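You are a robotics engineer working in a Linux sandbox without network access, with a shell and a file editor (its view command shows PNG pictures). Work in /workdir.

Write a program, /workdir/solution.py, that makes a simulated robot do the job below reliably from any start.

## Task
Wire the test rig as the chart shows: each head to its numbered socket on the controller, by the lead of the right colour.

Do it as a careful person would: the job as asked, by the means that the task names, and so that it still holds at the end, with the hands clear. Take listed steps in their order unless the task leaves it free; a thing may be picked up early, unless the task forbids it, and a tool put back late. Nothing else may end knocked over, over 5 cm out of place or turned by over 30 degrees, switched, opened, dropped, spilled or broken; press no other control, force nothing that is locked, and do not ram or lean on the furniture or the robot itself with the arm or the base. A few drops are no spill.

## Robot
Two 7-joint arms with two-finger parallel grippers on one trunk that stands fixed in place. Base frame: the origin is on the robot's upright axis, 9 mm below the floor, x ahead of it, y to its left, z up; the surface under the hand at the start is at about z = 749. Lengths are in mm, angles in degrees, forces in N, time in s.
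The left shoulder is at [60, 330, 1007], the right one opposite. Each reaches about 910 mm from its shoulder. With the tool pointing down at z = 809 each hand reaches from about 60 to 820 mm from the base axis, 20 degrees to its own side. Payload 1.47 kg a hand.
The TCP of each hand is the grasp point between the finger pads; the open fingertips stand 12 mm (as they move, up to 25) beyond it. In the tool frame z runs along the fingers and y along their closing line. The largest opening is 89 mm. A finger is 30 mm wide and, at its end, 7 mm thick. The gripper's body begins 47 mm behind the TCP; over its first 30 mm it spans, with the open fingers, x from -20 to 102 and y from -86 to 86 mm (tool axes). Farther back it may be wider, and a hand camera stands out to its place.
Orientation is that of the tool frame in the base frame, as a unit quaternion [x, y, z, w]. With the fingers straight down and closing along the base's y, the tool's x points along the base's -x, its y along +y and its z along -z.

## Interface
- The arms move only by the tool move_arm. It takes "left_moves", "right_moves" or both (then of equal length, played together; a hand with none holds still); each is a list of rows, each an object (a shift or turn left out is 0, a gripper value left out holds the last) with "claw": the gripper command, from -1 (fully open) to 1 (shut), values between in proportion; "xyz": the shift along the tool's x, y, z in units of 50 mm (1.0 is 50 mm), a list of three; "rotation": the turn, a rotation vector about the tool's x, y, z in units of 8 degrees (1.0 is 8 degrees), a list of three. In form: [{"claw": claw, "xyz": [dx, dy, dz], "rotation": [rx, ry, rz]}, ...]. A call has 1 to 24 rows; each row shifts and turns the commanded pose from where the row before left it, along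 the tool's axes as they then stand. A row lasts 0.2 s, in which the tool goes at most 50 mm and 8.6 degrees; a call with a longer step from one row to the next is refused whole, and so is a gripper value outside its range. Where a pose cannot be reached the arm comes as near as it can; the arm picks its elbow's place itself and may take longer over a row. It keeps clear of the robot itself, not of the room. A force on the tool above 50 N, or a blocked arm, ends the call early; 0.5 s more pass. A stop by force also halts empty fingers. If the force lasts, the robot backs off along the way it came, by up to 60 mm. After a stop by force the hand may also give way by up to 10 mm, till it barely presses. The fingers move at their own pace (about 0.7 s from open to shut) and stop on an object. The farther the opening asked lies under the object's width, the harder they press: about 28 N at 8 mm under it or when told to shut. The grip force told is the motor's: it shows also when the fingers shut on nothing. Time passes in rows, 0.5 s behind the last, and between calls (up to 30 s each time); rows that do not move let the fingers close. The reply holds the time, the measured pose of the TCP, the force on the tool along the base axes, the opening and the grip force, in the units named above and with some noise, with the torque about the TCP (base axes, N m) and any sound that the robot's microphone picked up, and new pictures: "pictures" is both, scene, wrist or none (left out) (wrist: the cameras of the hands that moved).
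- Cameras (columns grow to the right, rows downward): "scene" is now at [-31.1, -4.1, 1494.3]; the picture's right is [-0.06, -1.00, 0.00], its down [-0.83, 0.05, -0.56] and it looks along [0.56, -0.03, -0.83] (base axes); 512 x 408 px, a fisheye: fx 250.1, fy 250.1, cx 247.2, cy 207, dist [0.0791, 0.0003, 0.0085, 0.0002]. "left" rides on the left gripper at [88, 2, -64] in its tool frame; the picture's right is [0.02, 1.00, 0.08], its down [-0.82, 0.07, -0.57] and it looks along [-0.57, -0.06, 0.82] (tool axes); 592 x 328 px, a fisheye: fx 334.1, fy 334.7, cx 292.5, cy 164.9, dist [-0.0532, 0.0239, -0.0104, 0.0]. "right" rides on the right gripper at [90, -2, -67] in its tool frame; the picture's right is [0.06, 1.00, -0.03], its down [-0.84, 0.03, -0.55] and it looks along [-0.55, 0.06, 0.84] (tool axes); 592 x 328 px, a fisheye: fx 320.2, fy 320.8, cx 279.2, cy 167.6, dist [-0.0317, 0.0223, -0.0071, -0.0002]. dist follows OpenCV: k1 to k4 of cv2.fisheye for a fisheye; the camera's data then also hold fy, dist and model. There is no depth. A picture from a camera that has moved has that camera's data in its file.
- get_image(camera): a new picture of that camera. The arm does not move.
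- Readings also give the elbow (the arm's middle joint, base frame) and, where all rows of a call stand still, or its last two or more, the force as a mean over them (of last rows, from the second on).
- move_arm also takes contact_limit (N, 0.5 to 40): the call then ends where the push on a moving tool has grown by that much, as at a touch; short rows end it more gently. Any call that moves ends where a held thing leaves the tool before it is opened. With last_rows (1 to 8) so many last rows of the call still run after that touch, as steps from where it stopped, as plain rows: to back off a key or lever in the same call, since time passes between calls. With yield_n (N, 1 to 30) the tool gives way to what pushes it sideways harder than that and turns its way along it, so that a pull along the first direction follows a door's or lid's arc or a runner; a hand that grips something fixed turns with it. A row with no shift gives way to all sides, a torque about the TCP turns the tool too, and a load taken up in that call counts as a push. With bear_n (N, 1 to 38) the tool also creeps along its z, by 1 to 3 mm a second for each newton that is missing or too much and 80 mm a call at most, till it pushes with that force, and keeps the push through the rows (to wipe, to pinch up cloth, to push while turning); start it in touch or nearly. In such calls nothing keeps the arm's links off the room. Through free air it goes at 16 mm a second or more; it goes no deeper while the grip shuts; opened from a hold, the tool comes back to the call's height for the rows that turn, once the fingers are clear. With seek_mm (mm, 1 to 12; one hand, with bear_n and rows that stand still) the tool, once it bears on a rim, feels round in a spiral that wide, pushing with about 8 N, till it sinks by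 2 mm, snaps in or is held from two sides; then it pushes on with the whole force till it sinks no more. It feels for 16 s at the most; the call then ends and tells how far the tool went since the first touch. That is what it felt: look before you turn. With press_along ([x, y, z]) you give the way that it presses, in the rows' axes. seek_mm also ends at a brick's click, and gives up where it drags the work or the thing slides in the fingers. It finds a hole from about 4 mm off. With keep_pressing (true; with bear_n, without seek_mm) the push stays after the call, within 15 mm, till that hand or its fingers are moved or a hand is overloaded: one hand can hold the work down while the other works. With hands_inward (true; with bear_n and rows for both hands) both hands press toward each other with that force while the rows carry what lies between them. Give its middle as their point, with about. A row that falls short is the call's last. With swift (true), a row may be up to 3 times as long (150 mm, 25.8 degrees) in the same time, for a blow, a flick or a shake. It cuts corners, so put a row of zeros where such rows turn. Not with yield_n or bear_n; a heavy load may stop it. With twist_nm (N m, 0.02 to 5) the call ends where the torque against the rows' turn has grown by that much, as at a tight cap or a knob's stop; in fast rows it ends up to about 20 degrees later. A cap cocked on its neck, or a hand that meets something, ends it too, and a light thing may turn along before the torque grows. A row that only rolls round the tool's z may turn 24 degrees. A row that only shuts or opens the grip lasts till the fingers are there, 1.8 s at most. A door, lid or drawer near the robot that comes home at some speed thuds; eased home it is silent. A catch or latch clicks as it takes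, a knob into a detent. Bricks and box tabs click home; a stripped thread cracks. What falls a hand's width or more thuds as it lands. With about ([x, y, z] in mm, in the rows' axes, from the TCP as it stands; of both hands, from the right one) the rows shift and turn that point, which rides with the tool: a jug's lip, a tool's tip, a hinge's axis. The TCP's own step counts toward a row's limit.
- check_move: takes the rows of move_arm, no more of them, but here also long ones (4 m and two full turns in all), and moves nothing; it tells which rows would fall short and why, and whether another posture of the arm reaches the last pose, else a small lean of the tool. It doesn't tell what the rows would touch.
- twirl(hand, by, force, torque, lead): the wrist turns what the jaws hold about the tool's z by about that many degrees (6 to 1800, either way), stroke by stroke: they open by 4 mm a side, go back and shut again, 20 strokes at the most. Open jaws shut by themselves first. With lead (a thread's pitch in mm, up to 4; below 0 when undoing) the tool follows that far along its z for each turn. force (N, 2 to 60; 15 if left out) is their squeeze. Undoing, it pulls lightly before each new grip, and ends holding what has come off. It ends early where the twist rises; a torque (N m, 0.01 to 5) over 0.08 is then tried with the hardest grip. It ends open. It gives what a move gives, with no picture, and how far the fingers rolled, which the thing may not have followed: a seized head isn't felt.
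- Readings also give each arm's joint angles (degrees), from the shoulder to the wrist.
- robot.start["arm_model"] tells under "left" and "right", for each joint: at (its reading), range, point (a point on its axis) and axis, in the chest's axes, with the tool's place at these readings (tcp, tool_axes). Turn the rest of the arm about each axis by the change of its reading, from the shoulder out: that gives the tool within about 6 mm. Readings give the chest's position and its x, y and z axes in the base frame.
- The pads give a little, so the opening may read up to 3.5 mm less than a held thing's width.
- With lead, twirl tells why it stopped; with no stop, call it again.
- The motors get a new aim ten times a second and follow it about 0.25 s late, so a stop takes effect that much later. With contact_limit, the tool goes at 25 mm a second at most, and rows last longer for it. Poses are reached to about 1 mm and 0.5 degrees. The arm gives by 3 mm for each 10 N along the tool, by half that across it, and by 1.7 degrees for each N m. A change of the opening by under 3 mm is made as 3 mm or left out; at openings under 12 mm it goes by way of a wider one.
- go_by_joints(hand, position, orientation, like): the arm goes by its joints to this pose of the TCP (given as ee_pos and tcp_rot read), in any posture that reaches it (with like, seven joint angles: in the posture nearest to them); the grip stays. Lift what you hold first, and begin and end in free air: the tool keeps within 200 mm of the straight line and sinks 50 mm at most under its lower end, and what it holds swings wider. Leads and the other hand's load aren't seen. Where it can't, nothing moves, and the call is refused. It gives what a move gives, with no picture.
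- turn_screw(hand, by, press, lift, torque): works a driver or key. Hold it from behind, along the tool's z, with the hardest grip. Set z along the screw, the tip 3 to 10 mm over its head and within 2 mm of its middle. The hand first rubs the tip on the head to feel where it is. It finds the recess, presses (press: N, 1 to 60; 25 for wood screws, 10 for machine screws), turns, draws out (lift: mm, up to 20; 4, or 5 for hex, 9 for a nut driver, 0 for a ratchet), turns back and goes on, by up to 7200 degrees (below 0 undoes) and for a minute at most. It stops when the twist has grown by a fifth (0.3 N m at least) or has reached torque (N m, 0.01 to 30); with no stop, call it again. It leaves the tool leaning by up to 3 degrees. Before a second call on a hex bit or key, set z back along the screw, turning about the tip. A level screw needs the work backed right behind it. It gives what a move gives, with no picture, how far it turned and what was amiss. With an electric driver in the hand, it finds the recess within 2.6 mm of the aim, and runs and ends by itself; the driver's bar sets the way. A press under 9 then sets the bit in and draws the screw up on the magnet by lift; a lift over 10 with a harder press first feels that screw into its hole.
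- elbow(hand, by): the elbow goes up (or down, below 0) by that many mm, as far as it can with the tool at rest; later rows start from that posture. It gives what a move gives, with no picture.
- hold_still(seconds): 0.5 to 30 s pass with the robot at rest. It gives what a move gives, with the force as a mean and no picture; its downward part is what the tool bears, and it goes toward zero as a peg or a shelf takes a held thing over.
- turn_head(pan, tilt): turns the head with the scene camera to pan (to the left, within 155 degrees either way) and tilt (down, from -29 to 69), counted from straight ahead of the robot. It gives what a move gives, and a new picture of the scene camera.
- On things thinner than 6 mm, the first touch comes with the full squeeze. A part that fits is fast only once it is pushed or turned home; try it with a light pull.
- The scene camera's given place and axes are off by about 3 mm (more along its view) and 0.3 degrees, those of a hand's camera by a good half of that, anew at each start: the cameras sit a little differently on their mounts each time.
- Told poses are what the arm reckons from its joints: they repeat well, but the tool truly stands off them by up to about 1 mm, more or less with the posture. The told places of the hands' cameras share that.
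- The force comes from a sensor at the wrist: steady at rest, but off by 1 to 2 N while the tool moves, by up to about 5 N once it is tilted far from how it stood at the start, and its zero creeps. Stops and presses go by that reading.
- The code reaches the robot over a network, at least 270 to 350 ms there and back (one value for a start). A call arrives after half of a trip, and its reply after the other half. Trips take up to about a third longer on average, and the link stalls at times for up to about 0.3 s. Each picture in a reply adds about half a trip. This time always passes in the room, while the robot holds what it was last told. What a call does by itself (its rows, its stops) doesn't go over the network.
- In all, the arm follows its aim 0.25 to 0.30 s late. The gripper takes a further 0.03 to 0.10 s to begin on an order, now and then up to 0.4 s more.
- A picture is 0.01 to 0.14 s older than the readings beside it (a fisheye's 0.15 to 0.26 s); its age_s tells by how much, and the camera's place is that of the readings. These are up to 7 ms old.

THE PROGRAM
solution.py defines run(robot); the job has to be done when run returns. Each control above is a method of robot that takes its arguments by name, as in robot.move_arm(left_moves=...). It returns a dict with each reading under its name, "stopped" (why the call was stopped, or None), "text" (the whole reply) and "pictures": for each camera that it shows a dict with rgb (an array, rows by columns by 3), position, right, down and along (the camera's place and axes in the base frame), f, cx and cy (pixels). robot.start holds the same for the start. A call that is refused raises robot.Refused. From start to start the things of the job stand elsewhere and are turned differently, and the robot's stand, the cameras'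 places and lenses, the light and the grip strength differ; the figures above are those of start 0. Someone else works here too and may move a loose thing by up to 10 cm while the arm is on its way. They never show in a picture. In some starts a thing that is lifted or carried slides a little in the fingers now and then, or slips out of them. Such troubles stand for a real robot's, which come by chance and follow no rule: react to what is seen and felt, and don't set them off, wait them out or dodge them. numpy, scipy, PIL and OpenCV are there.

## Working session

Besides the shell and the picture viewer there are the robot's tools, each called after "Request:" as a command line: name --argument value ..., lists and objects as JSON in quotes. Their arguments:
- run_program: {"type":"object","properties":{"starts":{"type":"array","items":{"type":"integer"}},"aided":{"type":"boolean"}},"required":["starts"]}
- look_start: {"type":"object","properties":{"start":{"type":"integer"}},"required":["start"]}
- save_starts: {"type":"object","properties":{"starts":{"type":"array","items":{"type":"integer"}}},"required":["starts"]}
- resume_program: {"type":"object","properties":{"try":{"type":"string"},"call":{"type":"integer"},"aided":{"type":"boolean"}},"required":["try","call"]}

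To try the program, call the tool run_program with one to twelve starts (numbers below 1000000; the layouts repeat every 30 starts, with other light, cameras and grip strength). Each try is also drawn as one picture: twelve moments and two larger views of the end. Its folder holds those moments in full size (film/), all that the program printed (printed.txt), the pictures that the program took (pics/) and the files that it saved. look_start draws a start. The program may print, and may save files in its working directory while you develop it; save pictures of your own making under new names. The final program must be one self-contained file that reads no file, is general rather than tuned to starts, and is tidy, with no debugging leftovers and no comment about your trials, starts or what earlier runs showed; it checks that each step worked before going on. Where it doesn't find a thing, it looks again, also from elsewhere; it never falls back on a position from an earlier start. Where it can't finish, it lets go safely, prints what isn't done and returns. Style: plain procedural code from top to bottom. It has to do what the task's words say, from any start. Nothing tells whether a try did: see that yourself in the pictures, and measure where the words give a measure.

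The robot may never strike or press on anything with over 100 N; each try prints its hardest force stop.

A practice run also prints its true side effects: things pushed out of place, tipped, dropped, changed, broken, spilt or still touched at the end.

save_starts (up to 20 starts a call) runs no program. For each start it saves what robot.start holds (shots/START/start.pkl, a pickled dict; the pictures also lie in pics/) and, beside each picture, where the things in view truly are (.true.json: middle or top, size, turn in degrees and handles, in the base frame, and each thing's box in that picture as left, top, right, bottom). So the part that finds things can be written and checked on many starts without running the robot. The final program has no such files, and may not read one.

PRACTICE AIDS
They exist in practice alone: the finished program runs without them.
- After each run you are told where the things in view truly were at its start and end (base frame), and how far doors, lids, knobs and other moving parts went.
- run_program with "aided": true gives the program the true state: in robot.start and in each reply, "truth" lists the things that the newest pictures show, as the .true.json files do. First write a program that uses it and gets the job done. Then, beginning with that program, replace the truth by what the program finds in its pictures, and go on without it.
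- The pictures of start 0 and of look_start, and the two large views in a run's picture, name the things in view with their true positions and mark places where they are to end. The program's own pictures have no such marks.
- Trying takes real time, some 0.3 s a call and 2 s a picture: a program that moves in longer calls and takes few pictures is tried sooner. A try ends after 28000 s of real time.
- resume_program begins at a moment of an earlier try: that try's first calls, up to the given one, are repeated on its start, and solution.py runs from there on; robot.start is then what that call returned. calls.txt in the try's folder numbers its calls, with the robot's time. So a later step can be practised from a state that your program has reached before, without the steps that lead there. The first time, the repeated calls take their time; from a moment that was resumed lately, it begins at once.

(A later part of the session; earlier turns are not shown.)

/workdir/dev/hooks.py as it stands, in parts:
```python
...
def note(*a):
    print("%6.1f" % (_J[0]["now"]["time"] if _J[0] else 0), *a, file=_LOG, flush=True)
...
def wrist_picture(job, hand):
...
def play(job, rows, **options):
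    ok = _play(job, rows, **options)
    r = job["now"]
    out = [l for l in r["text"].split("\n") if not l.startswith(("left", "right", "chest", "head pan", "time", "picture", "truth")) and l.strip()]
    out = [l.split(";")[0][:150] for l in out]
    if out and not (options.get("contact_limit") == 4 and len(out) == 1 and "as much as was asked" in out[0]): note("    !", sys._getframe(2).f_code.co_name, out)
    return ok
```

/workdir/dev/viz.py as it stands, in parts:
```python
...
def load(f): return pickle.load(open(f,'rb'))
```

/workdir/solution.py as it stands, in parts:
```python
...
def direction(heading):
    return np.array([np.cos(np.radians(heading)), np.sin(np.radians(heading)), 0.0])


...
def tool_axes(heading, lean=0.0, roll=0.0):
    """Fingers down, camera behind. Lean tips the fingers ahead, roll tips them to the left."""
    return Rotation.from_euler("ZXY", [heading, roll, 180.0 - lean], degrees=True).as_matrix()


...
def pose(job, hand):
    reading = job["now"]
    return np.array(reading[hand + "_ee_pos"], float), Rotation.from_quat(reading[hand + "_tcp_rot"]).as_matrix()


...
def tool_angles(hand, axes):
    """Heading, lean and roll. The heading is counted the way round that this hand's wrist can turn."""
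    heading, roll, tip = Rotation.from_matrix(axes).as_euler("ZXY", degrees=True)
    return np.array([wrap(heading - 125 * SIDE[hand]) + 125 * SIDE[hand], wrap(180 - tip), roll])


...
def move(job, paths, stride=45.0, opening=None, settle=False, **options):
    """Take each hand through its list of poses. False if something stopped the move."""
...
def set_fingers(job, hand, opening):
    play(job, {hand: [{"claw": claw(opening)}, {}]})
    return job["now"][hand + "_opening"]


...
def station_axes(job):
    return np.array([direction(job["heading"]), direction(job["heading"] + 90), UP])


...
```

```bash
cd /workdir && cat src/p7_handling.py src/p8_main.py dev/hooks.py
```

```text
# ---------------------------------------------------------------- taking and laying down

def other_hand(hand):
    return HANDS[1 - HANDS.index(hand)]


def parked(job, hand):
    return station_point(job, -190, 400 * SIDE[hand], 340), tool_axes(job["heading"] + 60 * SIDE[hand])


def lifted(job, place, axes, height=CLEAR_HEIGHT):
    return np.array([*place[:2], max(place[2], job["origin"][2] + height)]), axes


def grasp_poses(job, kind, piece):
    """The poses with room for the hand in which the fingers stand on both sides of a piece."""
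    for roll in (0, 6, -6, 12, -12) if kind == "plug" else (0,):
        axes = tool_axes(piece[3], np.clip(piece[4], -30, 30), roll)
        place = piece[:3] - GRIP_BACK * axis_of(piece) - (FINGERTIP - RADIUS[kind]) * axes[:, 2]
        if hand_room(job, place, axes, GRIP_GAP) > 2.5:
            yield place, axes


def choose_grasp(job, hand, kind, piece):
    for place, axes in grasp_poses(job, kind, piece):
        if in_reach(job, hand, [lifted(job, place, axes), (place - 5 * UP, axes)]):
            return place, axes
    return None


def spot_again(job, hand, kind, colour, piece):
    """The piece as the hand's newest picture shows it, at the height that was assumed for it."""
    pic = lead_picture(job, hand)
    if kind == "plug":
        found = [item for item in find_plugs(job, pic, colour) if np.linalg.norm((item[1] - piece)[:2]) < 130]
    else:
        found = [fit_piece(pic, kind, colour, piece, [0, 20, 0, 25, 0])]
    match, piece = max(found, key=lambda item: item[0], default=(0, None))
    note("spot", kind, round(float(match), 2), piece)
    return (pic["position"], piece) if match > 0.25 else None


def cross_sightings(job, kind, first, second):
    """The piece that two sightings agree on, each a camera's place and a piece; None if there is none."""
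    normals = [np.cross(axis_of(piece), piece[:3] - camera) for camera, piece in (first, second)]
    camera, piece = second
    ray = piece[:3] - camera
    centre = camera + ray * ((first[0] - camera) @ normals[0]) / (ray @ normals[0])
    axis = np.cross(*normals)
    crossed = piece_at(centre, axis * np.sign(axis @ axis_of(piece)))
    lying = job["origin"][2] + RADIUS[kind]
    note("crossed", crossed, "over lying", round(centre[2] - lying, 1))
    if abs(centre[2] - lying) < 6:
        return piece_at(camera + ray * (lying - camera[2]) / ray[2], direction(piece[3]))
    return crossed if 0 < centre[2] - lying < 170 and abs(crossed[4]) < 50 else None


def take(job, hand, kind, colour, piece):
    """Look at a piece from aside and from above, and shut the fingers on it.

    Gives where its middle then is in the tool's frame and whether the grip is a clean one, or None.
    """
    sightings = []
    for height, aside in ((CLEAR_HEIGHT - 20, 95), (70, 0)):
        grasp = choose_grasp(job, hand, kind, piece)
        if grasp is None:
            note("no grasp")
            return None
        side = direction(piece[3] + 90)
        view = (grasp[0] + height * UP - aside * side * np.sign(side @ direction(job["heading"])), grasp[1])
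        paths = {hand: [view]}
        if aside:
            paths[other_hand(hand)] = [parked(job, other_hand(hand))]
        else:
            paths[hand].insert(0, lifted(job, *view))
        if not move(job, paths, opening=GRIP_GAP, settle=True):
            return None
        sightings.append(spot_again(job, hand, kind, colour, piece))
        if sightings[-1] is None:
            return None
        piece = sightings[-1][1]
    piece = cross_sightings(job, kind, *sightings)
    grasp = None if piece is None else choose_grasp(job, hand, kind, piece)
    if grasp is None:
        note("no grasp")
        return None
    place, axes = grasp
    if not move(job, {hand: [(place - back * axes[:, 2], axes) for back in (40, 14)]}, stride=15):
        return None
    touched = not move(job, {hand: [(place + 7 * axes[:, 2], axes)]}, stride=3, contact_limit=4)
    short = (place - pose(job, hand)[0]) @ axes[:, 2]
    if touched:
        play(job, {hand: [{"xyz": [0, 0, -0.6 / 50]}]})
    opening = set_fingers(job, hand, 0)
    place, axes = pose(job, hand)
    held = (piece[:3] - place) @ axes * [1, 0, 1]
    note("grip", hand, colour, "touched", touched, "short", round(short, 1), "opening", opening, "held", held, "angles", tool_angles(hand, axes))
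    if opening < (1.0 if kind == "cable" else 3.0):
        return None
    return held, 11.8 < opening < 14.8 and held[2] < FINGERTIP - 2


def let_go(job, hand):
    set_fingers(job, hand, GRIP_GAP + 6)
    place, axes = pose(job, hand)
    clear = place - 30 * axes[:, 2]
    move(job, {hand: [(clear, axes), lifted(job, clear, axes)]}, stride=30, settle=True)


def free_spot(job, pics, end):
    """A place on the bench for a plug to lie, clear of the other leads and within its lead's length."""
    hand, colour = end
    grid = top_grid(station_point(job, -165, 300 * SIDE[hand], RADIUS["plug"]), job["heading"], 380, 240, 2.0)
    taken = np.zeros(grid.shape[:2], bool)
    for pic in pics:
        leads = np.max([pic["maps"][other] for other in COLOURS if other != colour], axis=0)
        taken |= (resample(leads, project(pic, grid)) > 0.5) & in_sight(job, pic, grid)
    gaps = ndimage.minimum_filter(2.0 * ndimage.distance_transform_edt(~taken), (1, 25))
    score = np.minimum(gaps, 45) - 0.1 * np.linalg.norm(grid - grid.mean(axis=(0, 1)), axis=2)
    far_end = (other_hand(hand), colour)
    if far_end in job["seated"]:
        score -= np.maximum(np.linalg.norm(grid - socket_of(job, far_end), axis=2) - 520, 0)
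    return grid[28:-28, 25:-25][peak(score[28:-28, 25:-25])]


def lay_down(job, hand, over, down):
    """Lift what the hand holds, take it to a pose without straining the lead, and set it down."""
    height = on_station(job, over[0])[2]
    if not move(job, {hand: [lifted(job, *pose(job, hand), height), over]}, contact_limit=7):
        depth, across, height = on_station(job, pose(job, hand)[0])
        down = station_point(job, np.clip(depth, -230, -110), across - 20 * SIDE[hand], 0)
        move(job, {hand: [lifted(job, down, pose(job, hand)[1], height)]}, contact_limit=15)
    axes = pose(job, hand)[1]
    move(job, {hand: [lifted(job, down, axes, FINGERTIP + 25)]}, stride=20)
    move(job, {hand: [lifted(job, down, axes, FINGERTIP + 5)]}, contact_limit=4)
    let_go(job, hand)


def move_into_the_open(job, pics, end, length):
    """With the plug this far along the held lead: lay it at a free spot, or else draw it off the units."""
    hand = end[0]
    if length < 150:
        spot, outward = free_spot(job, pics, end), job["heading"] + 90 * SIDE[hand]
        over = lifted(job, spot - 0.5 * length * direction(outward), tool_axes(outward))
        lay_down(job, hand, over, spot - 0.9 * length * direction(outward))
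    else:
        _, across, height = on_station(job, pose(job, hand)[0])
        height += 220 if job["unseen"][end] else 60
        over = station_point(job, -275, across + 30 * SIDE[hand], height), tool_axes(job["heading"] + 60 * SIDE[hand])
        lay_down(job, hand, over, station_point(job, -220, across + 30 * SIDE[hand], 0))


# ---------------------------------------------------------------- plugging in

def looks_seated(job, pic, end):
    match, plug = fit_piece(pic, "plug", end[1], seated_plug(job, end), [6, 3, 0, 12, 0])
    miss = plug - seated_plug(job, end)
    note("seated?", end, round(float(match), 2), miss)
    return match > 0.15 and np.linalg.norm(miss[:3]) < 6 and abs(miss[3]) < 15


def plug_in(job, end, held):
    """Carry a held plug to its socket and push it home. If that fails, the hand backs off with it."""
    hand = end[0]
    heading = job["rows"][hand]["heading"]
    socket, ahead = socket_of(job, end), direction(heading)

    def before(gap):
        return socket - (PIN + gap) * ahead - axes @ held, axes

    for roll in (0, 10, -10, 20, -20, 30, -30):
        axes = tool_axes(heading, 0, roll)
        path = [lifted(job, *pose(job, hand)), lifted(job, *before(25)), (before(16)[0] + 25 * UP, axes), before(16)]
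        if in_reach(job, hand, path + [before(-30)]):
            break
    else:
        return False
    if not move(job, {hand: path}, stride=30, pictures="wrist"):
        return False
    hole = find_hole(wrist_picture(job, hand), socket, heading, 5)
    note("front", "roll", roll, "err", pose(job, hand)[0] - before(16)[0], "hole", None if hole is None else hole - socket)
    socket = socket if hole is None else hole
    home = False
    for force, seek in ((24, 4), (32, 7)):
        if home or not 11.8 < job["now"][hand + "_opening"] < 14.8:
            break
        move(job, {hand: [before(3)]}, stride=6, settle=True)
        play(job, {hand: [{}] * 4}, bear_n=force, seek_mm=seek, press_along=(ahead @ axes).tolist())
        home = "snap" in job["now"]["text"]
        note("pushed", force, "snap", home, "rel", (pose(job, hand)[0] - before(COLLAR - PIN)[0]) @ station_axes(job).T)
    if not home:
        move(job, {hand: [before(25), lifted(job, *before(25))]}, stride=15)
    return home


# ---------------------------------------------------------------- the job

def piece_to_pull(job, pics, plugs, end):
    """A free piece of cable near an end, pointing to it, and about how far the plug is from there."""
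    hand, colour = end
    far_end = (other_hand(hand), colour)
    far = plugs[far_end][:3] if far_end in plugs else socket_of(job, far_end)
    ranked = []
    for piece in cable_pieces(cable_points(job, pics, colour)):
        onward = plugs[end][:3] - piece[:3] if end in plugs else piece[:3] - far
        length = np.linalg.norm(onward) if end in plugs else LEAD_LENGTH - np.linalg.norm(onward)
        ranked.append((length, piece_at(piece[:3], axis_of(piece) * np.sign(axis_of(piece) @ onward))))
    for length, piece in sorted(ranked, key=lambda item: item[0]):
        if length > 45 and not crowded(job, pics, colour, piece) and choose_grasp(job, hand, "cable", piece):
            return piece, length
    return None


def next_step(job, pics):
    """The most pressing thing that can be done: (end, kind of piece to take, piece, its way to the plug).

    Plugs out of the hand's reach are first drawn out by their cables. Then come the plugs that
    later leads would cover or push off the bench. What has been tried moves down the list.
    """
    plugs = loose_plugs(job, pics)
    steps = []
    for end in sorted(set(job["sockets"]) - job["seated"]):
        job["unseen"][end] = 0 if end in plugs else job["unseen"][end] + 1
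        if end not in plugs:
            steps.append((0.5 if job["unseen"][end] > 1 else 6.0, end, "cable"))
        elif next(grasp_poses(job, "plug", plugs[end]), None) is None:
            steps.append((0.0, end, "cable"))
        else:
            depth = on_station(job, plugs[end][:3])[0]
            rank = 1 + min(-depth, depth - FRONT + 50) / 300 + 1.5 * crowded(job, pics, end[1], plugs[end])
            steps += [(rank, end, "plug"), (3.5, end, "cable")]
    note("plugs", {e[0][0] + e[1][0]: np.r_[on_station(job, p[:3])[:2], wrap(p[3])].astype(int).tolist() for e, p in plugs.items()}, [(round(float(r), 1), e[0][0] + e[1][0], k[0]) for r, e, k in sorted(steps) if r != 3.5])
    for _, end, kind in sorted((rank + 1.2 * job["tries"][end, kind], end, kind) for rank, end, kind in steps):
        if kind == "cable":
            found = piece_to_pull(job, pics, plugs, end)
        else:
            found = (plugs[end], 0) if choose_grasp(job, end[0], kind, plugs[end]) else None
        if found is not None:
            job["tries"][end, kind] += 1
            return (end, kind, *found)
    return None


def do_step(job, pics, end, kind, piece, length):
    hand, colour = end
    note("STEP", end, kind, on_station(job, piece[:3]), piece[3:], round(length))
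    grip = take(job, hand, kind, colour, piece)
    if grip is None:
        let_go(job, hand)
    elif kind == "plug" and grip[1] and plug_in(job, end, grip[0]):
        let_go(job, hand)
        if looks_seated(job, lead_picture(job, hand), end):
            job["seated"].add(end)
    elif job["now"][hand + "_opening"] > 1.0:
        move_into_the_open(job, pics, end, length)
    else:
        let_go(job, hand)


def check_sockets(job):
    """Look over both rows once more, and keep as seated only what shows so."""
    confirmed = set()
    for index in (1, 3, 0, 4, 2):
        if confirmed == job["seated"]:
            break
        move(job, {hand: [(socket_place(row, index) - 30 * direction(row["heading"]) + 140 * UP,
                           tool_axes(row["heading"] + 10 * SIDE[hand], 10))] for hand, row in job["rows"].items()},
             opening=0, pictures="wrist")
        pics = {hand: lead_picture(job, hand) for hand in HANDS}
        confirmed |= {end for end in job["seated"] - confirmed if looks_seated(job, pics[end[0]], end)}
    job["seated"] = confirmed


def run(robot):
    job = {"robot": robot, "now": robot.start, "camera shift": {hand: np.zeros(3) for hand in HANDS},
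           "bench colour": {}, "seated": set(), "surveys": 0, "tries": Counter(), "unseen": Counter()}
    prepare(job)
    unit_pics = survey_units(job)
    job["sockets"] = read_chart(job, unit_pics)
    note(job["rows"], job["origin"], job["sockets"])
    for _ in range(MOST_STEPS):
        pics = survey_leads(job)
        step = next_step(job, pics)
        if step is not None:
            do_step(job, pics, *step)
        if step is None or len(job["seated"]) == len(job["sockets"]):
            check_sockets(job)
        if len(job["seated"]) == len(job["sockets"]):
            break
    move(job, {hand: [parked(job, hand)] for hand in HANDS})
    print("not done:", sorted(set(job["sockets"]) - job["seated"]), "steps", job["surveys"])


# ---- development hooks
import pickle, sys
np.set_printoptions(precision=1, suppress=True, linewidth=250, legacy="1.25")
_n = [0]; _J = [None]; _LOG = open("log.txt", "w")
def note(*a):
    print("%6.1f" % (_J[0]["now"]["time"] if _J[0] else 0), *a, file=_LOG, flush=True)
_wp = wrist_picture
def wrist_picture(job, hand):
    _J[0] = job
    truth = job["now"].get("truth")
    if hand not in (job["now"].get("pictures") or {}):
        r = job["robot"].get_image(camera=hand); truth = r.get("truth")
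        job["now"] = dict(job["now"], pictures=r["pictures"])
    pic = _wp(job, hand)
    _n[0] += 1
    k = 1
    while sys._getframe(k).f_code.co_name.startswith(("<", "lead_picture")): k += 1
    who = sys._getframe(k).f_code.co_name
    pic["id"] = _n[0]; pic["truth"] = truth
    pickle.dump({"pic": pic, "hand": hand, "job": {k: v for k, v in job.items() if k not in ("robot", "now", "scene", "views")}, "time": job["now"]["time"]}, open("w%03d_%s_%s.pkl" % (_n[0], hand, who), "wb"))
    if not who.startswith(("survey", "prepare")):
        p, R = pic["tool"]; c = [t for t in truth or [] if "plug" in t["name"]]
        t = min(c, key=lambda t: np.linalg.norm(t["centre"] - p)) if c else None
        note("  pic", _n[0], who, *([t["name"], t["centre"], "tilt", t.get("tilt"), "in tool", (t["centre"] - p) @ R] if t else []))
    elif who == "survey_leads" and _n[0] and hand == "right": note("  pic", _n[0], who)
    return pic
_play = play
def play(job, rows, **options):
    ok = _play(job, rows, **options)
    r = job["now"]
    out = [l for l in r["text"].split("\n") if not l.startswith(("left", "right", "chest", "head pan", "time", "picture", "truth")) and l.strip()]
    out = [l.split(";")[0][:150] for l in out]
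    if out and not (options.get("contact_limit") == 4 and len(out) == 1 and "as much as was asked" in out[0]): note("    !", sys._getframe(2).f_code.co_name, out)
    return ok
```

View /workdir/start0/pics/000_scene.png

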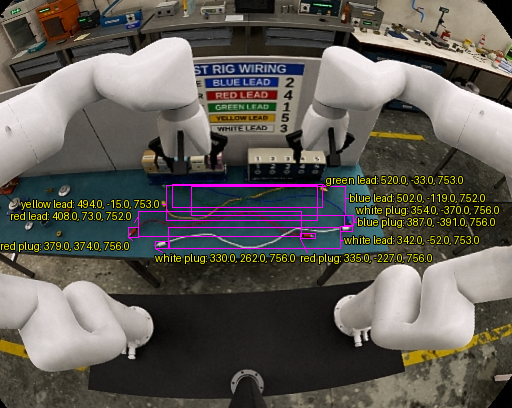

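```bash
cd /workdir && ls runs | tail -40; ls runs/010_start4 | head -30; cat dev/lib.py dev/lg.sh dev/exp7.py dev/viz.py; nproc; free -g; df -h /workdir | tail -1
```

```text
002_start1
004_start0
005_start0
006_start0
007_start0
007_start10
007_start13
007_start15
007_start16
007_start18
007_start2
007_start26
007_start27
007_start3
007_start5
007_start8
008_start0
008_start10
008_start15
008_start16
008_start26
008_start28
008_start3
008_start5
009_start0
009_start1
009_start2
009_start3
009_start4
009_start5
009_start6
009_start7
009_start8
009_start9
010_start0
010_start4
010_start6
011_start6
012_start6
013_start6
calls.txt
film
film.png
log.txt
pics
printed.txt
solution.py
w001_left_prepare.pkl
w002_right_prepare.pkl
w003_left_prepare.pkl
w004_right_prepare.pkl
w005_left_survey_units.pkl
w006_right_survey_units.pkl
w007_left_survey_units.pkl
w008_right_survey_units.pkl
w009_left_survey_units.pkl
w010_right_survey_units.pkl
w011_left_survey_leads.pkl
w012_right_survey_leads.pkl
w013_left_survey_leads.pkl
w014_right_survey_leads.pkl
w015_left_spot_again.pkl
w016_left_spot_again.pkl
w017_left_survey_leads.pkl
w018_right_survey_leads.pkl
w019_left_survey_leads.pkl
w020_right_survey_leads.pkl
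w021_right_spot_again.pkl
w022_right_spot_again.pkl
w023_left_survey_leads.pkl
import glob
exec(''.join(open(f).read() for f in sorted(glob.glob('/workdir/src/p*.py'))))
from viz import *
np.set_printoptions(precision=1,suppress=True,linewidth=200)
def station(job):
    rows=job['rows']; hd=(rows["left"]["heading"] + rows["right"]["heading"]) / 2
    return (rows["left"]["centre"] + rows["right"]["centre"]) / 2 - 77.5 * UP, hd
def truths(s,run='009'):
    T={}
    for f in glob.glob(f'/workdir/runs/{run}_start{s}/w*.pkl'):
        for t in load(f)['pic'].get('truth') or []:
            if 'plug' in t['name']: T[(t['name'],tuple(np.round(np.array(t['centre'])/30)))]=t
    out=[]
    for t in T.values():
        if all(np.linalg.norm(np.subtract(t['centre'],o['centre']))>5 for o in out): out.append(t)
    return out
def mkjob(d):
    job=dict(d['job']);rows=job['rows']
    job.setdefault("heading",(rows["left"]["heading"] + rows["right"]["heading"]) / 2)
    job.setdefault("origin",np.mean([rows[hand]["centre"] - unit_size(rows, hand, "height") * UP for hand in HANDS], axis=0))
    job.setdefault('seated',set()); job.setdefault('sockets',{})
    return job
def asleads(d):
    job=mkjob(d);job['bench colour']=dict(d['job'].get('bench colour',{}))
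    lead_picture.__globals__['wrist_picture']=lambda j,h:d['pic']
    return job,lead_picture(job,d['hand'])
def drawn(pic,F,z=1):
    im=cv2.resize((255*(pic['rgb'][...,::-1]/255.)**.7).astype(np.uint8),None,fx=z,fy=z,interpolation=cv2.INTER_CUBIC)
    for m,c,p in F:
        a,b=((project(pic,p[:3]+np.outer([-24,24],plug_axis(p)))+.5)*z).astype(int)
        cv2.line(im,tuple(a),tuple(b),(255,0,255),1);cv2.circle(im,tuple(b),3,(255,0,255),1);cv2.putText(im,'%s%d'%(c[0],m*100),tuple(b+5),0,.4,(0,255,255))
    return im
#!/bin/bash
# short log: lg.sh dir [pattern]
grep -E "${2:-STEP|grip|pushed|!|no grasp|spot .* 0 None|seated}" $1/log.txt | sed -E "s/stopped in row ([0-9]+) \([a-z]* hand\): /row\1 /; s/it sank and bears again, or is held from two sides/sank/; s/the [a-z]* tool went since the first touch: //; s/the force on the tool changed by as much as was asked/force/; s/[()',]//g; s/ +/ /g; s/touched True //; s/ angles.*//; s/ do_step//" | cut -c1-150 | awk '/STEP/{printf "\n%s",$0;next}{$1="";printf " |%s",$0}END{print ""}'

def run(robot):
    d = pickle.load(open("/workdir/runs/010_start6/w114_right_plug_in.pkl", "rb"))
    job = dict(d["job"], robot=robot, now=robot.start); _J[0] = job
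    hand = "right"; ahead = direction(job["rows"][hand]["heading"]); S = station_axes(job)
    p0, axes = pose(job, hand); p0 = p0 + 16 * ahead + [0, -0.8, 0.6]
    def show():
        r = job["now"]
        note((pose(job, hand)[0] - p0) @ S.T, np.array(r.get(hand + "_mean force", r[hand + "_ft_force"])) @ S.T, tool_angles(hand, pose(job, hand)[1]), r[hand + "_opening"])
    move(job, {hand: [(p0 - 3 * ahead, axes)]}, stride=6, settle=True); show()
    for force in (10, 16, 20, 23, 26, 29, 32):
        play(job, {hand: [{"xyz": (0.05 * ahead @ axes / 50).tolist()}] * 10}, bear_n=force, yield_n=1.5, press_along=(ahead @ axes).tolist(), pictures="wrist"); show()
        wrist_picture(job, hand)
        if "snap" in job["now"]["text"]: break
    play(job, {hand: [{}] * 3}); show()
    play(job, {hand: [{}] * 8}, yield_n=1.5); show()
    play(job, {hand: [{}] * 3}); show()
    set_fingers(job, hand, 26); show()
    wrist_picture(job, hand)
import numpy as np, cv2, pickle
from base import sample, unit
def rect(p,o,u,v,w,h,s,grid=20,gamma=.7):
    a=(np.arange(int(w*s))+.5)/s-w/2;b=(np.arange(int(h*s))+.5)/s-h/2
    P=np.array(o)+a[None,:,None]*unit(u)+b[:,None,None]*unit(v)
    im=sample(p,P)[...,::-1].copy()
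    im=(255*(im/255.)**gamma).astype(np.uint8)
    if grid:
      for x in np.arange(-(w//2//grid)*grid,w/2,grid):
        X=int((x+w/2)*s);cv2.line(im,(X,0),(X,6),(0,255,255));cv2.putText(im,str(int(x)),(X-10,18),0,.35,(0,255,255))
        for y in np.arange(-(h//2//grid)*grid,h/2,grid): cv2.circle(im,(X,int((y+h/2)*s)),1,(0,0,255),-1)
      for y in np.arange(-(h//2//grid)*grid,h/2,grid):
        Y=int((y+h/2)*s);cv2.line(im,(0,Y),(6,Y),(0,255,255));cv2.putText(im,str(int(y)),(8,Y+4),0,.35,(0,255,255))
    return im
def tile(ims,cols,out='/workdir/tmp/a.png'):
    H=max(i.shape[0] for i in ims);W=max(i.shape[1] for i in ims)
    ims=[np.pad(i if i.ndim==3 else np.dstack([i]*3),((0,H-i.shape[0]),(0,W-i.shape[1]),(0,0))) for i in ims]
    while len(ims)%cols: ims.append(ims[0]*0)
    cv2.imwrite(out,np.vstack([np.hstack(ims[i:i+cols]) for i in range(0,len(ims),cols)]))
def load(f): return pickle.load(open(f,'rb'))
2
               total        used        free      shared  buff/cache   available
Mem:               3           0           3           0           0           3
Swap:              0           0           0
/dev/vda        252G  2.4G   79G   3% /
```

View /workdir/runs/010_start4/film.png

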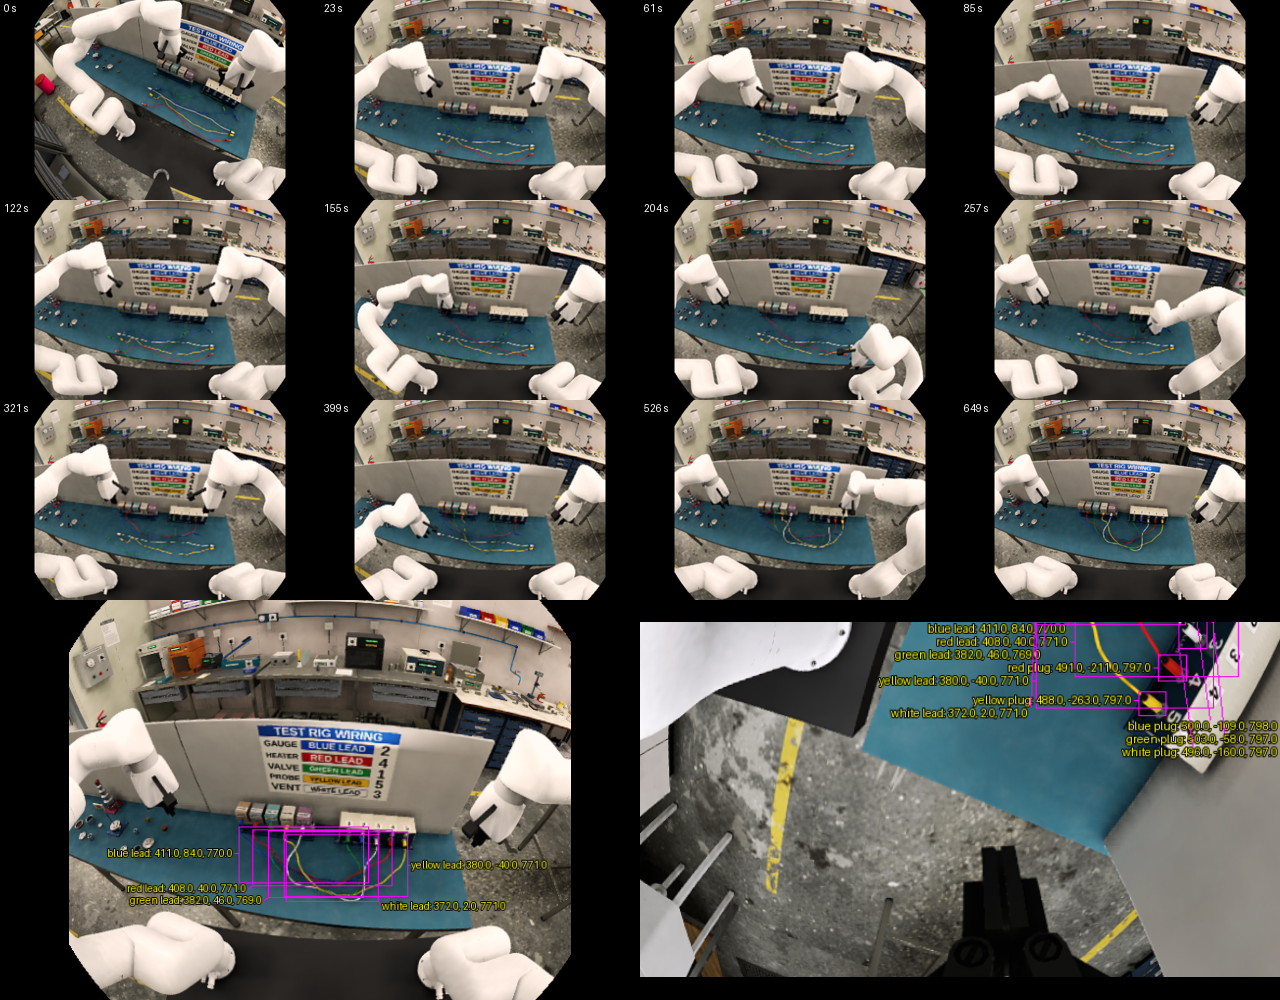

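```bash
cd /workdir && dev/lg.sh runs/010_start4 | cut -c1-420; cat runs/010_start4/printed.txt | head -20
```

```text
 21.0 STEP left green cable [-114.9 63. 16. ] [121.6 16.5] 283 | grip left green short -0.4 opening 3.5 held [-6.3 -0. 23.2]
 60.6 STEP right blue plug [ -55.2 -361.2 6.8] [243.3 0. ] 0 | no grasp
 79.8 STEP left green cable [-72.2 281.7 4. ] [25.5 -2.8] 49 | grip left green short -0.1 opening 2.9 held [-6. -0. 24.3]
 122.3 STEP left red plug [-290.2 255.1 6.8] [89.5 0. ] 0 | grip left red short -0.1 opening 12.8 held [-5.8 0. 19.2] | ! [[7.2 -1.1 2.7] heard: snap row4 sank] | pushed 24 snap True rel [ 2.2 -0.7 1.7] | seated? left red 0.94 [ 1.4 0.8 -0. 0.1 0. ]
 163.5 STEP right green plug [ -88. -176.2 6.8] [299.1 0. ] 0 | grip right green short 0.9 opening 12.8 held [-6.3 -0. 20.1] | ! [[7.4 -0.7 1.4] heard: snap row4 sank] | pushed 24 snap True rel [1.4 0.4 0.5] | seated? right green 0.96 [ 1. -0.6 -0. -0.9 0. ]
 199.6 STEP right red plug [-242.2 -314.3 6.8] [260.5 0. ] 0 | grip right red short 0.8 opening 12.8 held [-6.2 -0. 20.3] | ! [[7.0 -0.5 2.0] row4 sank] | pushed 24 snap False rel [ 1.3 -0.1 0.8] | ! [[8.7 -0.9 1.4] heard: snap row4 sank] | pushed 32 snap True rel [2.8 0.4 0.6] | seated? right red 0.88 [ 1.7 -0.8 -0. -0.3 0. ]
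 246.6 STEP right blue cable [ -86.4 -226.7 4.8] [-66.9 -3.3] 139 | grip right blue short 0.9 opening 3.5 held [-6.4 0. 24.3] | ! lay_down [row2 force]
 280.1 STEP left blue plug [-131.7 238.9 6.8] [107.2 0. ] 0 | grip left blue short -0.2 opening 12.8 held [-6.8 -0. 20. ] | ! [[7.4 -1.0 0.8] heard: snap row4 sank] | pushed 24 snap True rel [ 3.5 -0.4 -0.2] | seated? left blue 0.68 [ 1.8 1.2 -0. 0.7 0. ]
 319.4 STEP left green plug [-209.6 358.6 6.8] [62.5 0. ] 0 | grip left green short -0.3 opening 12.8 held [-6.6 0. 19.9] | ! [[6.8 -0.3 0.3] heard: snap row4 sank] | pushed 24 snap True rel [ 3.7 -0.1 -0.4] | seated? left green 0.96 [ 2. 0.1 -0. -0.7 0. ]
 357.8 STEP left yellow plug [-200.2 255.3 6.8] [72.6 0. ] 0 | grip left yellow short -0.2 opening 12.8 held [-5.7 0. 20. ] | ! [[9.6 -0.8 0.9] heard: snap row4 sank] | pushed 24 snap True rel [ 5. -0.1 -0.1] | seated? left yellow 0.99 [ 3. 0.3 -0. 0.1 0. ]
 394.9 STEP left white plug [-162. 291.6 6.8] [82.2 0. ] 0 | grip left white short -0.2 opening 13.2 held [-6.6 0. 19.8] | ! [[5.5 -0.6 0.8] heard: snap row4 sank] | pushed 24 snap True rel [ 3.8 -0.2 -0.6] | seated? left white 0.95 [ 3. -0.3 -0. -0.7 0. ]
 431.8 STEP right white plug [-180. -328. 6.8] [267. 0.] 0 | grip right white short 0.8 opening 12.8 held [-6.6 -0. 20. ] | ! [[2.6 0.6 -0.5]] | pushed 24 snap False rel [-2.2 1.1 -1.6] | ! [[7.7 0.2 0.5] heard: snap row4 sank] | pushed 32 snap True rel [ 5. 0.9 -1.3] | seated? right white 0.89 [ 1.2 -0.7 -0. 0.2 0. ]
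 495.2 STEP right yellow plug [-196.2 -356.1 6.8] [276.3 0. ] 0 | grip right yellow short 0.5 opening 12.8 held [-6. -0. 20.8] | ! [[8.2 -0.2 1.0] heard: snap row4 sank] | pushed 24 snap True rel [ 3.7 0.7 -0. ] | seated? right yellow 0.86 [ 3. -0.6 -0. -0.5 0. ]
 532.9 STEP right blue plug [ -86. -264.2 6.8] [266.9 0. ] 0
 550.3 STEP right blue cable [-137.9 -73.5 15.6] [-79.5 -5.1] 200 | grip right blue short 0.8 opening 5.9 held [-6.2 0. 25.3] | ! lay_down [row5 force] | ! lay_down [row1 force]
 592.5 STEP right blue plug [ -99.1 -240.7 6.8] [289.5 0. ] 0 | grip right blue short 0.9 opening 13.2 held [-6. -0. 20.1] | ! [[2.7 0.0 -0.7]] | pushed 24 snap False rel [-3.6 0.5 -1.4] | ! [[10.7 -0.4 -0.8] heard: snap row4 sank] | pushed 32 snap True rel [ 3.8 0.1 -0.6] | seated? right blue 0.91 [ 1. -0.8 -0. -0.3 0. ] | seated? right white 0.85 [ 0.8 -1. -0. -2.5 0. ] | seated? left white 0.81 [ 2.8 -0. -0. -4.6 
not done: [] steps 16
```

```bash
cd /workdir && dev/lg.sh runs/010_start0 | sed -E 's/held \[[^]]*\]//; s/seated\? [a-z]+ [a-z]+/ok/g' | cut -c1-300;  dev/lg.sh runs/010_start6 | sed -E 's/held \[[^]]*\]//; s/seated\? [a-z]+ [a-z]+/ok/g' | cut -c1-300; grep -n "" runs/013_start6/calls.txt | head -3 | cut -c1-200; cat runs/013_start6/log.txt | grep -v pic | cut -c1-150
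```

```text
 28.8 STEP left green cable [-69.1 151.7 5.4] [53.5 -1.6] 126 | grip left green short 0.7 opening 2.7 
 71.1 STEP left blue cable [-67.3 21.9 6.8] [74.7 2. ] 178 | grip left blue short 3.7 opening 2.7 
 111.7 STEP right green cable [-81.9 74.4 6.7] [-52.2 -6.5] 310 | grip right green touched False short -7.2 opening 2.7 
 150.8 STEP right yellow cable [-104.6 -167.9 105.2] [-56.9 -36.5] 200
 166.9 STEP right green plug [ -40. -186.9 6.8] [344.3 0. ] 0 | no grasp
 182.2 STEP right yellow cable [-62.2 -36.3 2.5] [-65.4 0. ] 296 | grip right yellow short -1.1 opening 2.7 
 222.7 STEP right yellow plug [ -47.8 -309.2 6.8] [321.8 0. ] 0 | grip right yellow short 2.4 opening 13.5  | ! [[8.5 -0.2 1.3] row4 sank] | pushed 24 snap False rel [ 5. 0.2 -0.2] | ! [[8.4 -0.2 0.4] heard: snap row4 sank] | pushed 32 snap True rel [ 5.9 0.1 -1.6] | ok 0.98 [ 2.4 -0.9 0. 0. 0. ]
 271.5 STEP left blue plug [-76.9 125.5 6.8] [-2.4 0. ] 0 | grip left blue short 0.3 opening 13.2  | ! [[9.3 -0.9 0.0] heard: snap row4 sank] | pushed 24 snap True rel [ 3.7 -0.1 -1.4] | ok 0.5 [ 1.7 0.4 0. -0.2 0. ]
 309.5 STEP left yellow plug [-118.1 226.2 6.8] [55.4 0. ] 0 | grip left yellow short 0.2 opening 13.5  | ! [[1.0 13.6 4.8]] | pushed 24 snap False rel [-12.2 28.4 1.7] | ! [[14.4 17.2 2.4] row4 sank] | pushed 32 snap False rel [ 3.1 35.7 -1.3] | ! lay_down [row6 force]
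 360.3 STEP right red plug [-235.3 -240.5 6.8] [259.2 0. ] 0 | grip right red short -0.4 opening 13.5  | ! [[7.2 -0.7 2.8] row4 sank] | pushed 24 snap False rel [ 3.2 -0.2 1.2] | ! [[2.5 0.6 -0.4]] | pushed 32 snap False rel [-0.5 0.9 -2.3]
 437.2 STEP right white plug [-217.8 -383.9 6.8] [269.1 0. ] 0 | grip right white short -0.5 opening 13.2  | ! [[7.6 -0.2 0.4] heard: snap row4 sank] | pushed 24 snap True rel [ 5.2 0. -0.8] | ok 0.99 [2. 0.2 0. 0.1 0. ]
 474.8 STEP right green cable [-105. -193.2 6.9] [-25. 4.3] 45 | grip right green short 3.5 opening 3.6  | ! lay_down [row4 the held thing left the tool]
 512.2 STEP left white plug [-261.3 241.1 6.8] [103.2 0. ] 0 | grip left white short 0.2 opening 13.5  | ! [[6.5 -0.3 0.3] heard: snap row4 sank] | pushed 24 snap True rel [ 3. 0. -0.9] | ok 1.0 [-0.3 0.1 0. -0.6 0. ]
 549.8 STEP left green plug [-158.1 328.6 6.8] [34.3 0. ] 0 | grip left green short 0.2 opening 13.5  | ! [[6.4 -0.6 0.2] heard: snap row4 sank] | pushed 24 snap True rel [ 3.1 -0.2 -1.2] | ok 1.0 [1.2 0.5 0. 0.6 0. ]
 585.4 STEP left red plug [-209.2 296.1 6.8] [98. 0.] 0 | grip left red short 0.4 opening 13.5  | ! [[8.0 -0.5 0.5] heard: snap row4 sank] | pushed 24 snap True rel [ 3.2 -0.1 -0.7] | ok 1.0 [0.9 0.2 0. 1.1 0. ]
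 622.5 STEP right green plug [ -78.6 -212.6 6.8] [351.3 0. ] 0 | grip right green short -0.9 opening 13.2  | ! [[6.6 -0.1 0.9] heard: snap row4 sank] | pushed 24 snap True rel [2.8 0.5 0.3] | ok 1.0 [ 2.1 0.9 0. -0.5 0. ]

 20.8 STEP left green cable [-142.7 148. 149.3] [ 52.3 -25.6] 259
 36.1 STEP left white cable [-65.9 198. 2.9] [72.5 1.9] 243 | no grasp
 50.9 STEP right white cable [-53.6 -35.1 4.5] [-89. 7.7] 171 | no grasp
 69.6 STEP right green plug [ -56.2 -262.2 6.8] [274.9 0. ] 0 | grip right green short 2.6 opening 13.2  | ! [[2.6 1.3 1.4]] | pushed 24 snap False rel [-3. 2.5 0.8] | ! [[7.7 1.0 1.8] row4 sank] | pushed 32 snap False rel [0.8 0.9 3.2]
 143.3 STEP left green cable [-93.3 45.7 3.8] [74.6 0.3] 265 | grip left green short 2.8 opening 0.0 
 168.8 STEP left white cable [-73.4 68.9 3.3] [83.3 -1.9] 370 | grip left white short 3.5 opening 2.4 
 208.3 STEP right red plug [-262.1 -345. 6.8] [260.9 0. ] 0 | grip right red short -0.6 opening 13.2  | ! [[7.5 -1.1 1.8] heard: snap row4 sank] | pushed 24 snap True rel [3.2 0. 0.9] | ok 0.99 [ 2.4 -1.2 0. 0.1 0. ]
 249.1 STEP right blue plug [-103. -341.8 6.8] [253.4 0. ] 0 | grip right blue short -0.3 opening 13.2  | ! [[9.5 -0.1 0.8] heard: snap row4 sank] | pushed 24 snap True rel [ 2.4 0.7 -1.1] | ok 0.95 [ 1.3 -0.4 0. -0.2 0. ]
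 287.1 STEP right white plug [-116.8 -96.1 6.8] [341.2 0. ] 0 | grip right white short 3.2 opening 13.2  | ! [[7.6 0.0 0.5] heard: snap row4 sank] | pushed 24 snap True rel [ 5. 0.9 -0.7] | ok 0.91 [ 2. -0.6 0. 1. 0. ]
 322.8 STEP left red plug [-226.7 282.5 6.8] [73.3 0. ] 0 | grip left red short -0.4 opening 12.8  | ! [[6.3 -0.5 0.4] heard: snap row4 sank] | pushed 24 snap True rel [3.4 1. 0.2] | ok 0.99 [ 2. 1. 0. -0.1 0. ]
 359.2 STEP right yellow plug [-226.1 -451.3 6.8] [262.7 0. ] 0 | grip right yellow short -0.2 opening 13.2  | ! [[6.9 -0.4 0.6] heard: snap row4 sank] | pushed 24 snap True rel [4.4 0.1 0. ] | ok 1.0 [ 2.4 -1.3 0. 0.4 0. ]
 396.2 STEP left yellow plug [-203.6 167.1 6.8] [77.1 0. ] 0 | grip left yellow short -0.3 opening 13.2  | ! [[9.0 -0.8 1.4] heard: snap row4 sank] | pushed 24 snap True rel [ 3.8 -0.4 0.8] | ok 0.89 [ 2.2 0.7 0. -0.4 0. ]
 434.7 STEP left blue plug [-151.7 255.6 6.8] [86.6 0. ] 0 | grip left blue short -0.3 opening 13.2  | ! [[8.6 -0.1 2.3] row4 sank] | pushed 24 snap False rel [3. 0.9 1.3] | ! [[7.7 -1.5 0.8] heard: snap row4 sank] | pushed 32 snap True rel [ 3.1 -0.6 -0.5] | ok 0.78 [1.3 0.3 0. 3.3 0. ]
 493.5 STEP left green cable [-77.8 105.5 3. ] [63.7 1.5] 202 | grip left green short 0.2 opening 3.6 
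 532.1 STEP right green plug [-168.4 -264.4 6.8] [268.4 0. ] 0 | grip right green short -0.3 opening 13.2  | ! [[4.8 -0.3 1.7]] | pushed 24 snap False rel [-0.2 0.4 0.8] | ! [[-0.2 2.3 -1.2]] | pushed 32 snap False rel [-2.9 2.4 -0.9]
 622.7 STEP left white cable [-103.5 -158.1 35.8] [130. -17.7] 520 | grip left white touched False short -7.5 opening 2.8  | ! lay_down [row2 force]
1:1 2.7 s move_arm
2:2 4.5 s turn_head
3:3 8.6 s move_arm
 556.7 [-2.3 -0.1  0.6] [ 0.3 -0.2 -0.2] [-5.6 -0.2 -0.1] 13.2
 559.5 [ 4.5  0.7 -1.1] [-7.5 -1.1  1. ] [-5.2 -0.8 -0.3] 13.2
 562.5 [ 6.6  0.1 -0.3] [-14.4  -1.5   1.6] [-4.9 -1.8 -0.3] 13.2
 565.4 [ 7.1  0.2 -0.3] [-19.1  -1.    1.5] [-4.8 -2.2 -0.4] 13.2
 568.4 [ 7.6  0.1 -0.1] [-22.4  -0.9   1.6] [-4.7 -2.4 -0.4] 12.8
 571.4     ! <module> ['heard: snap']
 571.4 [12.2  0.2 -0.4] [-24.2  -0.9   0.6] [-4.6 -2.6 -0.4] 12.8
 573.0 [12.3  0.1 -0.4] [-26.4  -1.1   0.7] [-4.6 -2.5 -0.4] 12.8
 575.4 [12.4  0.1 -0.5] [-26.3  -1.1   0.6] [-4.6 -2.5 -0.4] 12.8
 576.8 [12.4  0.1 -0.5] [-26.2  -1.    0.5] [-4.6 -2.5 -0.4] 12.8
 579.0 [12.4  0.1 -0.5] [-0.2 -0.1 -0.3] [-4.7 -2.5 -0.6] 26.0
```

```bash
cd /workdir && grep -nE " 55[0-9]\.[0-9] s" runs/013_start6/calls.txt | head; cat > dev/exp8.py <<'E'

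def run(robot):
    d = pickle.load(open("/workdir/runs/010_start6/w114_right_plug_in.pkl", "rb"))
    job = dict(d["job"], robot=robot, now=robot.start); _J[0] = job
    hand = "right"; ahead = direction(job["rows"][hand]["heading"]); S = station_axes(job)
    p0, axes = pose(job, hand); p0 = p0 + 16 * ahead + [0, -0.8, 0.6]
    axes = tool_axes(job["rows"][hand]["heading"], 1.5)
    p0 = p0 - 0.5 * ahead
    def show(tag=""):
        r = job["now"]
        note(tag, (pose(job, hand)[0] - p0) @ S.T, np.array(r.get(hand + "_mean force", r[hand + "_ft_force"])) @ S.T, tool_angles(hand, pose(job, hand)[1]), r[hand + "_opening"])
    for off in ([0, 0, 0], [0, 1.5, 0], [0, -2.5, 0], [0, 0, 1.5], [0, 0, -2.5], [0, 4.5, 0]):
        move(job, {hand: [(p0 - 4 * ahead, axes), (p0 - 3 * ahead + off, axes)]}, stride=6, settle=True); show(off)
        for force in (6, 14):
            play(job, {hand: [{"xyz": (0.05 * ahead @ axes / 50).tolist()}] * 10}, bear_n=force, yield_n=1.5, press_along=(ahead @ axes).tolist()); show(force)
        here = pose(job, hand)[0]
        move(job, {hand: [(here - ((here - p0) @ ahead + 4) * ahead, axes)]}, stride=4, settle=True)
    move(job, {hand: [(p0 - 3 * ahead + off, axes)]}, stride=6, settle=True); show(off)
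    play(job, {hand: [{}] * 4}, bear_n=14, seek_mm=7, press_along=(ahead @ axes).tolist()); show("seek")
    for force in (14, 22, 28, 33, 38):
        play(job, {hand: [{"xyz": (0.05 * ahead @ axes / 50).tolist()}] * 10}, bear_n=force, yield_n=1.5, press_along=(ahead @ axes).tolist()); show(force)
        if "snap" in job["now"]["text"]: break
    set_fingers(job, hand, 26); show()
    wrist_picture(job, hand)
E
cat src/p*.py dev/hooks.py dev/exp8.py > solution.py
```

```text
286:286 554.7 s move_arm
287:287 556.7 s move_arm
288:288 559.5 s move_arm
```

Request:
resume_program --try "010_start6" --call 286

```text
start 6: the program ran to its end; ended at 641 s after 33 calls; force stops 0; side effects: none; picture: runs/014_start6/film.png
truly, at the start (base frame, mm): blue lead middle [400.0, 57.0, 736.0]; blue plug middle [436.0, 355.0, 740.0], turned -171.0 degrees; blue plug middle [424.0, -251.0, 740.0], turned -18.0 degrees; red lead middle [303.0, 78.0, 736.0]; red plug middle [362.0, 385.0, 740.0], turned 158.0 degrees; red plug middle [266.0, -240.0, 740.0], turned 171.0 degrees; green lead middle [532.0, 120.0, 736.0]; green plug middle [551.0, 419.0, 740.0], turned -8.0 degrees; green plug middle [478.0, -177.0, 740.0], turned -176.0 degrees; yellow lead middle [334.0, -40.0, 736.0]; yellow plug middle [372.0, 264.0, 740.0], turned 171.0 degrees; yellow plug middle [294.0, -349.0, 740.0], turned -7.0 degrees; white lead middle [523.0, 202.0, 737.0]; white plug middle [586.0, 513.0, 740.0], turned -165.0 degrees; white plug middle [515.0, -121.0, 740.0], turned 4.0 degrees
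truly, at the end (base frame, mm): blue lead middle [442.0, 156.0, 761.0]; blue plug middle [573.0, 387.0, 824.0], turned -92.0 degrees; blue plug middle [532.0, -56.0, 792.0], turned 87.0 degrees; red lead middle [439.0, 99.0, 764.0]; red plug middle [568.0, 329.0, 824.0], turned -91.0 degrees; red plug middle [522.0, -159.0, 792.0], turned -112.0 degrees; green lead middle [412.0, 91.0, 754.0]; green plug middle [534.0, 229.0, 740.0], turned -80.0 degrees; green plug middle [533.0, -4.0, 794.0], turned -94.0 degrees; yellow lead middle [427.0, 40.0, 762.0]; yellow plug middle [557.0, 212.0, 824.0], turned -80.0 degrees; yellow plug middle [518.0, -211.0, 792.0], turned 88.0 degrees; white lead middle [454.0, 145.0, 748.0]; white plug middle [572.0, 436.0, 740.0], turned -43.0 degrees; white plug middle [527.0, -107.0, 792.0], turned -98.0 degrees; thumb nut middle [447.0, 698.0, 740.0], turned -59.0 degrees
```

```bash
cd /workdir && cat runs/014_start6/log.txt | cut -c1-200
```

```text
 556.7 [0, 0, 0] [-2.8 -0.3 -0.3] [ 0.1 -0.1 -0.3] [-5.   1.5  0.1] 13.2
 559.5 6 [ 3.7  0.1 -1. ] [-4.1 -0.7 -0.1] [-4.9  1.1  0. ] 13.2
 562.3 14 [ 5.7  0.3 -1.5] [-12.4  -1.8   1. ] [-4.9  0.7 -0.3] 13.2
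 565.9 [0, 1.5, 0] [-3.6  0.   3.3] [ 0.  -0.2 -0.4] [-6.3  1.8 -0.1] 13.2
 568.8 6 [ 2.1 -0.   2.3] [-4.5 -1.1  0.3] [-6.   1.5 -0.2] 13.2
 571.6 14 [2.6 0.6 2.4] [-12.9  -1.    0.9] [-5.7 -0.2 -0.6] 12.8
 574.8 [0, -2.5, 0] [ 0.8 -3.7  2.5] [ 0.  -0.  -0.3] [-5.6  2.2 -0.1] 12.8
 577.6 6 [ 1.9 -3.2  2.3] [-5.2 -0.7  0.8] [-5.8  1.4 -0.4] 12.8
 580.4 14 [ 2.3 -3.1  2.7] [-12.7  -1.1   1.5] [-5.6  0.  -0.2] 12.8
 583.9 [0, 0, 1.5] [ 0.4 -1.2  2.9] [ 0.  -0.6 -0.6] [-5.7  1.8 -0. ] 12.8
 586.7 6 [2.1 0.3 1. ] [-5.3 -0.7 -0.5] [-5.5  1.4 -0.2] 12.8
 589.5 14 [ 6.1  0.2 -0.9] [-11.7  -1.3  -0.9] [-5.  -0.2 -0.2] 12.8
 593.1 [0, 0, -2.5] [-3.2 -1.   2.2] [ 0.1 -0.3 -0.2] [-6.   2.1 -0.2] 13.2
 595.9 6 [ 2.4 -0.3  0.8] [-4.2 -0.3 -0.4] [-5.7  1.7 -0.3] 13.2
 598.8 14 [ 6.2  0.6 -0.4] [-12.   -1.1   0.2] [-5.5  0.  -0.9] 12.8
 602.4 [0, 4.5, 0] [-4.3  2.6  3.6] [ 0.1 -0.3 -0.4] [-5.9  1.9 -0.4] 13.2
 605.2 6 [1.8 3.4 3.1] [-4.5 -1.1  0.4] [-5.6  1.4 -0.5] 13.2
 608.0 14 [2.4 3.7 3.6] [-12.9  -1.5   1.4] [-5.3 -0.1 -0.6] 12.8
 611.2 [0, 4.5, 0] [0.6 3.3 1.3] [ 0.2 -0.1 -0.4] [-6.  2. -0.] 12.8
 624.1     ! <module> ['the right tool went since the first touch: [5.7, -3.2, 1.3]', 'stopped in row 4 (right hand): it sank and bears again, or is held from two sides']
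 624.1 seek [7.8 1.3 2.4] [-8.1 -1.4 -0.6] [-5.7 -4.3 -2.2] 12.8
 626.9 14 [8.6 1.3 3. ] [-12.4  -1.6   2.8] [-5.4 -5.9 -2.6] 12.8
 629.8 22 [9.7 1.6 3.4] [-20.   -1.1   3.6] [-5.5 -7.1 -2.6] 12.8
 632.6 28 [10.4  1.9  3.4] [-26.8  -0.9   4.3] [-5.3 -7.9 -3.2] 12.8
 635.4 33 [13.8  1.4  2.5] [-31.   -0.6   4.6] [-5.2 -7.7 -3.2] 12.8
 638.2 38 [14.1  1.4  1.8] [-37.1  -0.5   4.2] [-5.4 -6.3 -2.7] 12.8
 640.5  [14.1  1.5  1.8] [-0.7 -0.  -0.3] [-5.3 -6.2 -2.7] 26.0
 640.5   pic 1 run
```

```bash
cd /workdir && cat > dev/exp8.py <<'E'

def run(robot):
    d = pickle.load(open("/workdir/runs/010_start6/w114_right_plug_in.pkl", "rb"))
    job = dict(d["job"], robot=robot, now=robot.start); _J[0] = job
    hand = "right"; ahead = direction(job["rows"][hand]["heading"]); S = station_axes(job)
    p0, axes = pose(job, hand); p0 = p0 + 16 * ahead + [0, -0.8, 0.6]
    axes = tool_axes(job["rows"][hand]["heading"], 1.5)
    p0 = p0 - 0.5 * ahead
    def show(tag=""):
        r = job["now"]
        note(tag, (pose(job, hand)[0] - p0) @ S.T, np.array(r.get(hand + "_mean force", r[hand + "_ft_force"])) @ S.T, tool_angles(hand, pose(job, hand)[1]), r[hand + "_opening"], np.array(r[hand + "_joint angles"]))
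    def press(force):
        play(job, {hand: [{"xyz": (0.05 * ahead @ axes / 50).tolist()}] * 10}, bear_n=force, yield_n=1.5, press_along=(ahead @ axes).tolist()); show(force)
    off = [0, 4, 0]
    move(job, {hand: [(p0 - 3 * ahead + off, axes)]}, stride=6, settle=True); show(off)
    press(14)
    play(job, {hand: [{}] * 3}); show("still")
    move(job, {hand: [(p0 - 6 * ahead + off, axes)]}, stride=6, settle=True); show("to -6")
    play(job, {hand: [{}] * 3}); show("still")
    move(job, {hand: [(p0 - 6 * ahead + off, axes)]}, stride=6, settle=True); show("to -6")
    play(job, {hand: [{}] * 3}); show("still")
    move(job, {hand: [(p0 - 16 * ahead + off, axes)]}, stride=6, settle=True); show("to -16")
    move(job, {hand: [(p0 - 3 * ahead + off, axes)]}, stride=6, settle=True); show("to -3")
    move(job, {hand: [(p0 + 8 * ahead + off, axes)]}, stride=1, contact_limit=9); show("touch")
    move(job, {hand: [(p0 - 3 * ahead + off, axes)]}, stride=6, settle=True); show("to -3")
    move(job, {hand: [(p0 - 3 * ahead + off, axes)]}, stride=6, settle=True); show("to -3")
    try:
        play(job, {hand: [{}] * 4}, bear_n=9, seek_mm=7, press_along=(ahead @ axes).tolist(), about=[-30, 0, 20]); show("seek")
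    except robot.Refused as e:
        note(e)
    wrist_picture(job, hand)
E
cat src/p*.py dev/hooks.py dev/exp8.py > solution.py
```

```text
(no output)
```

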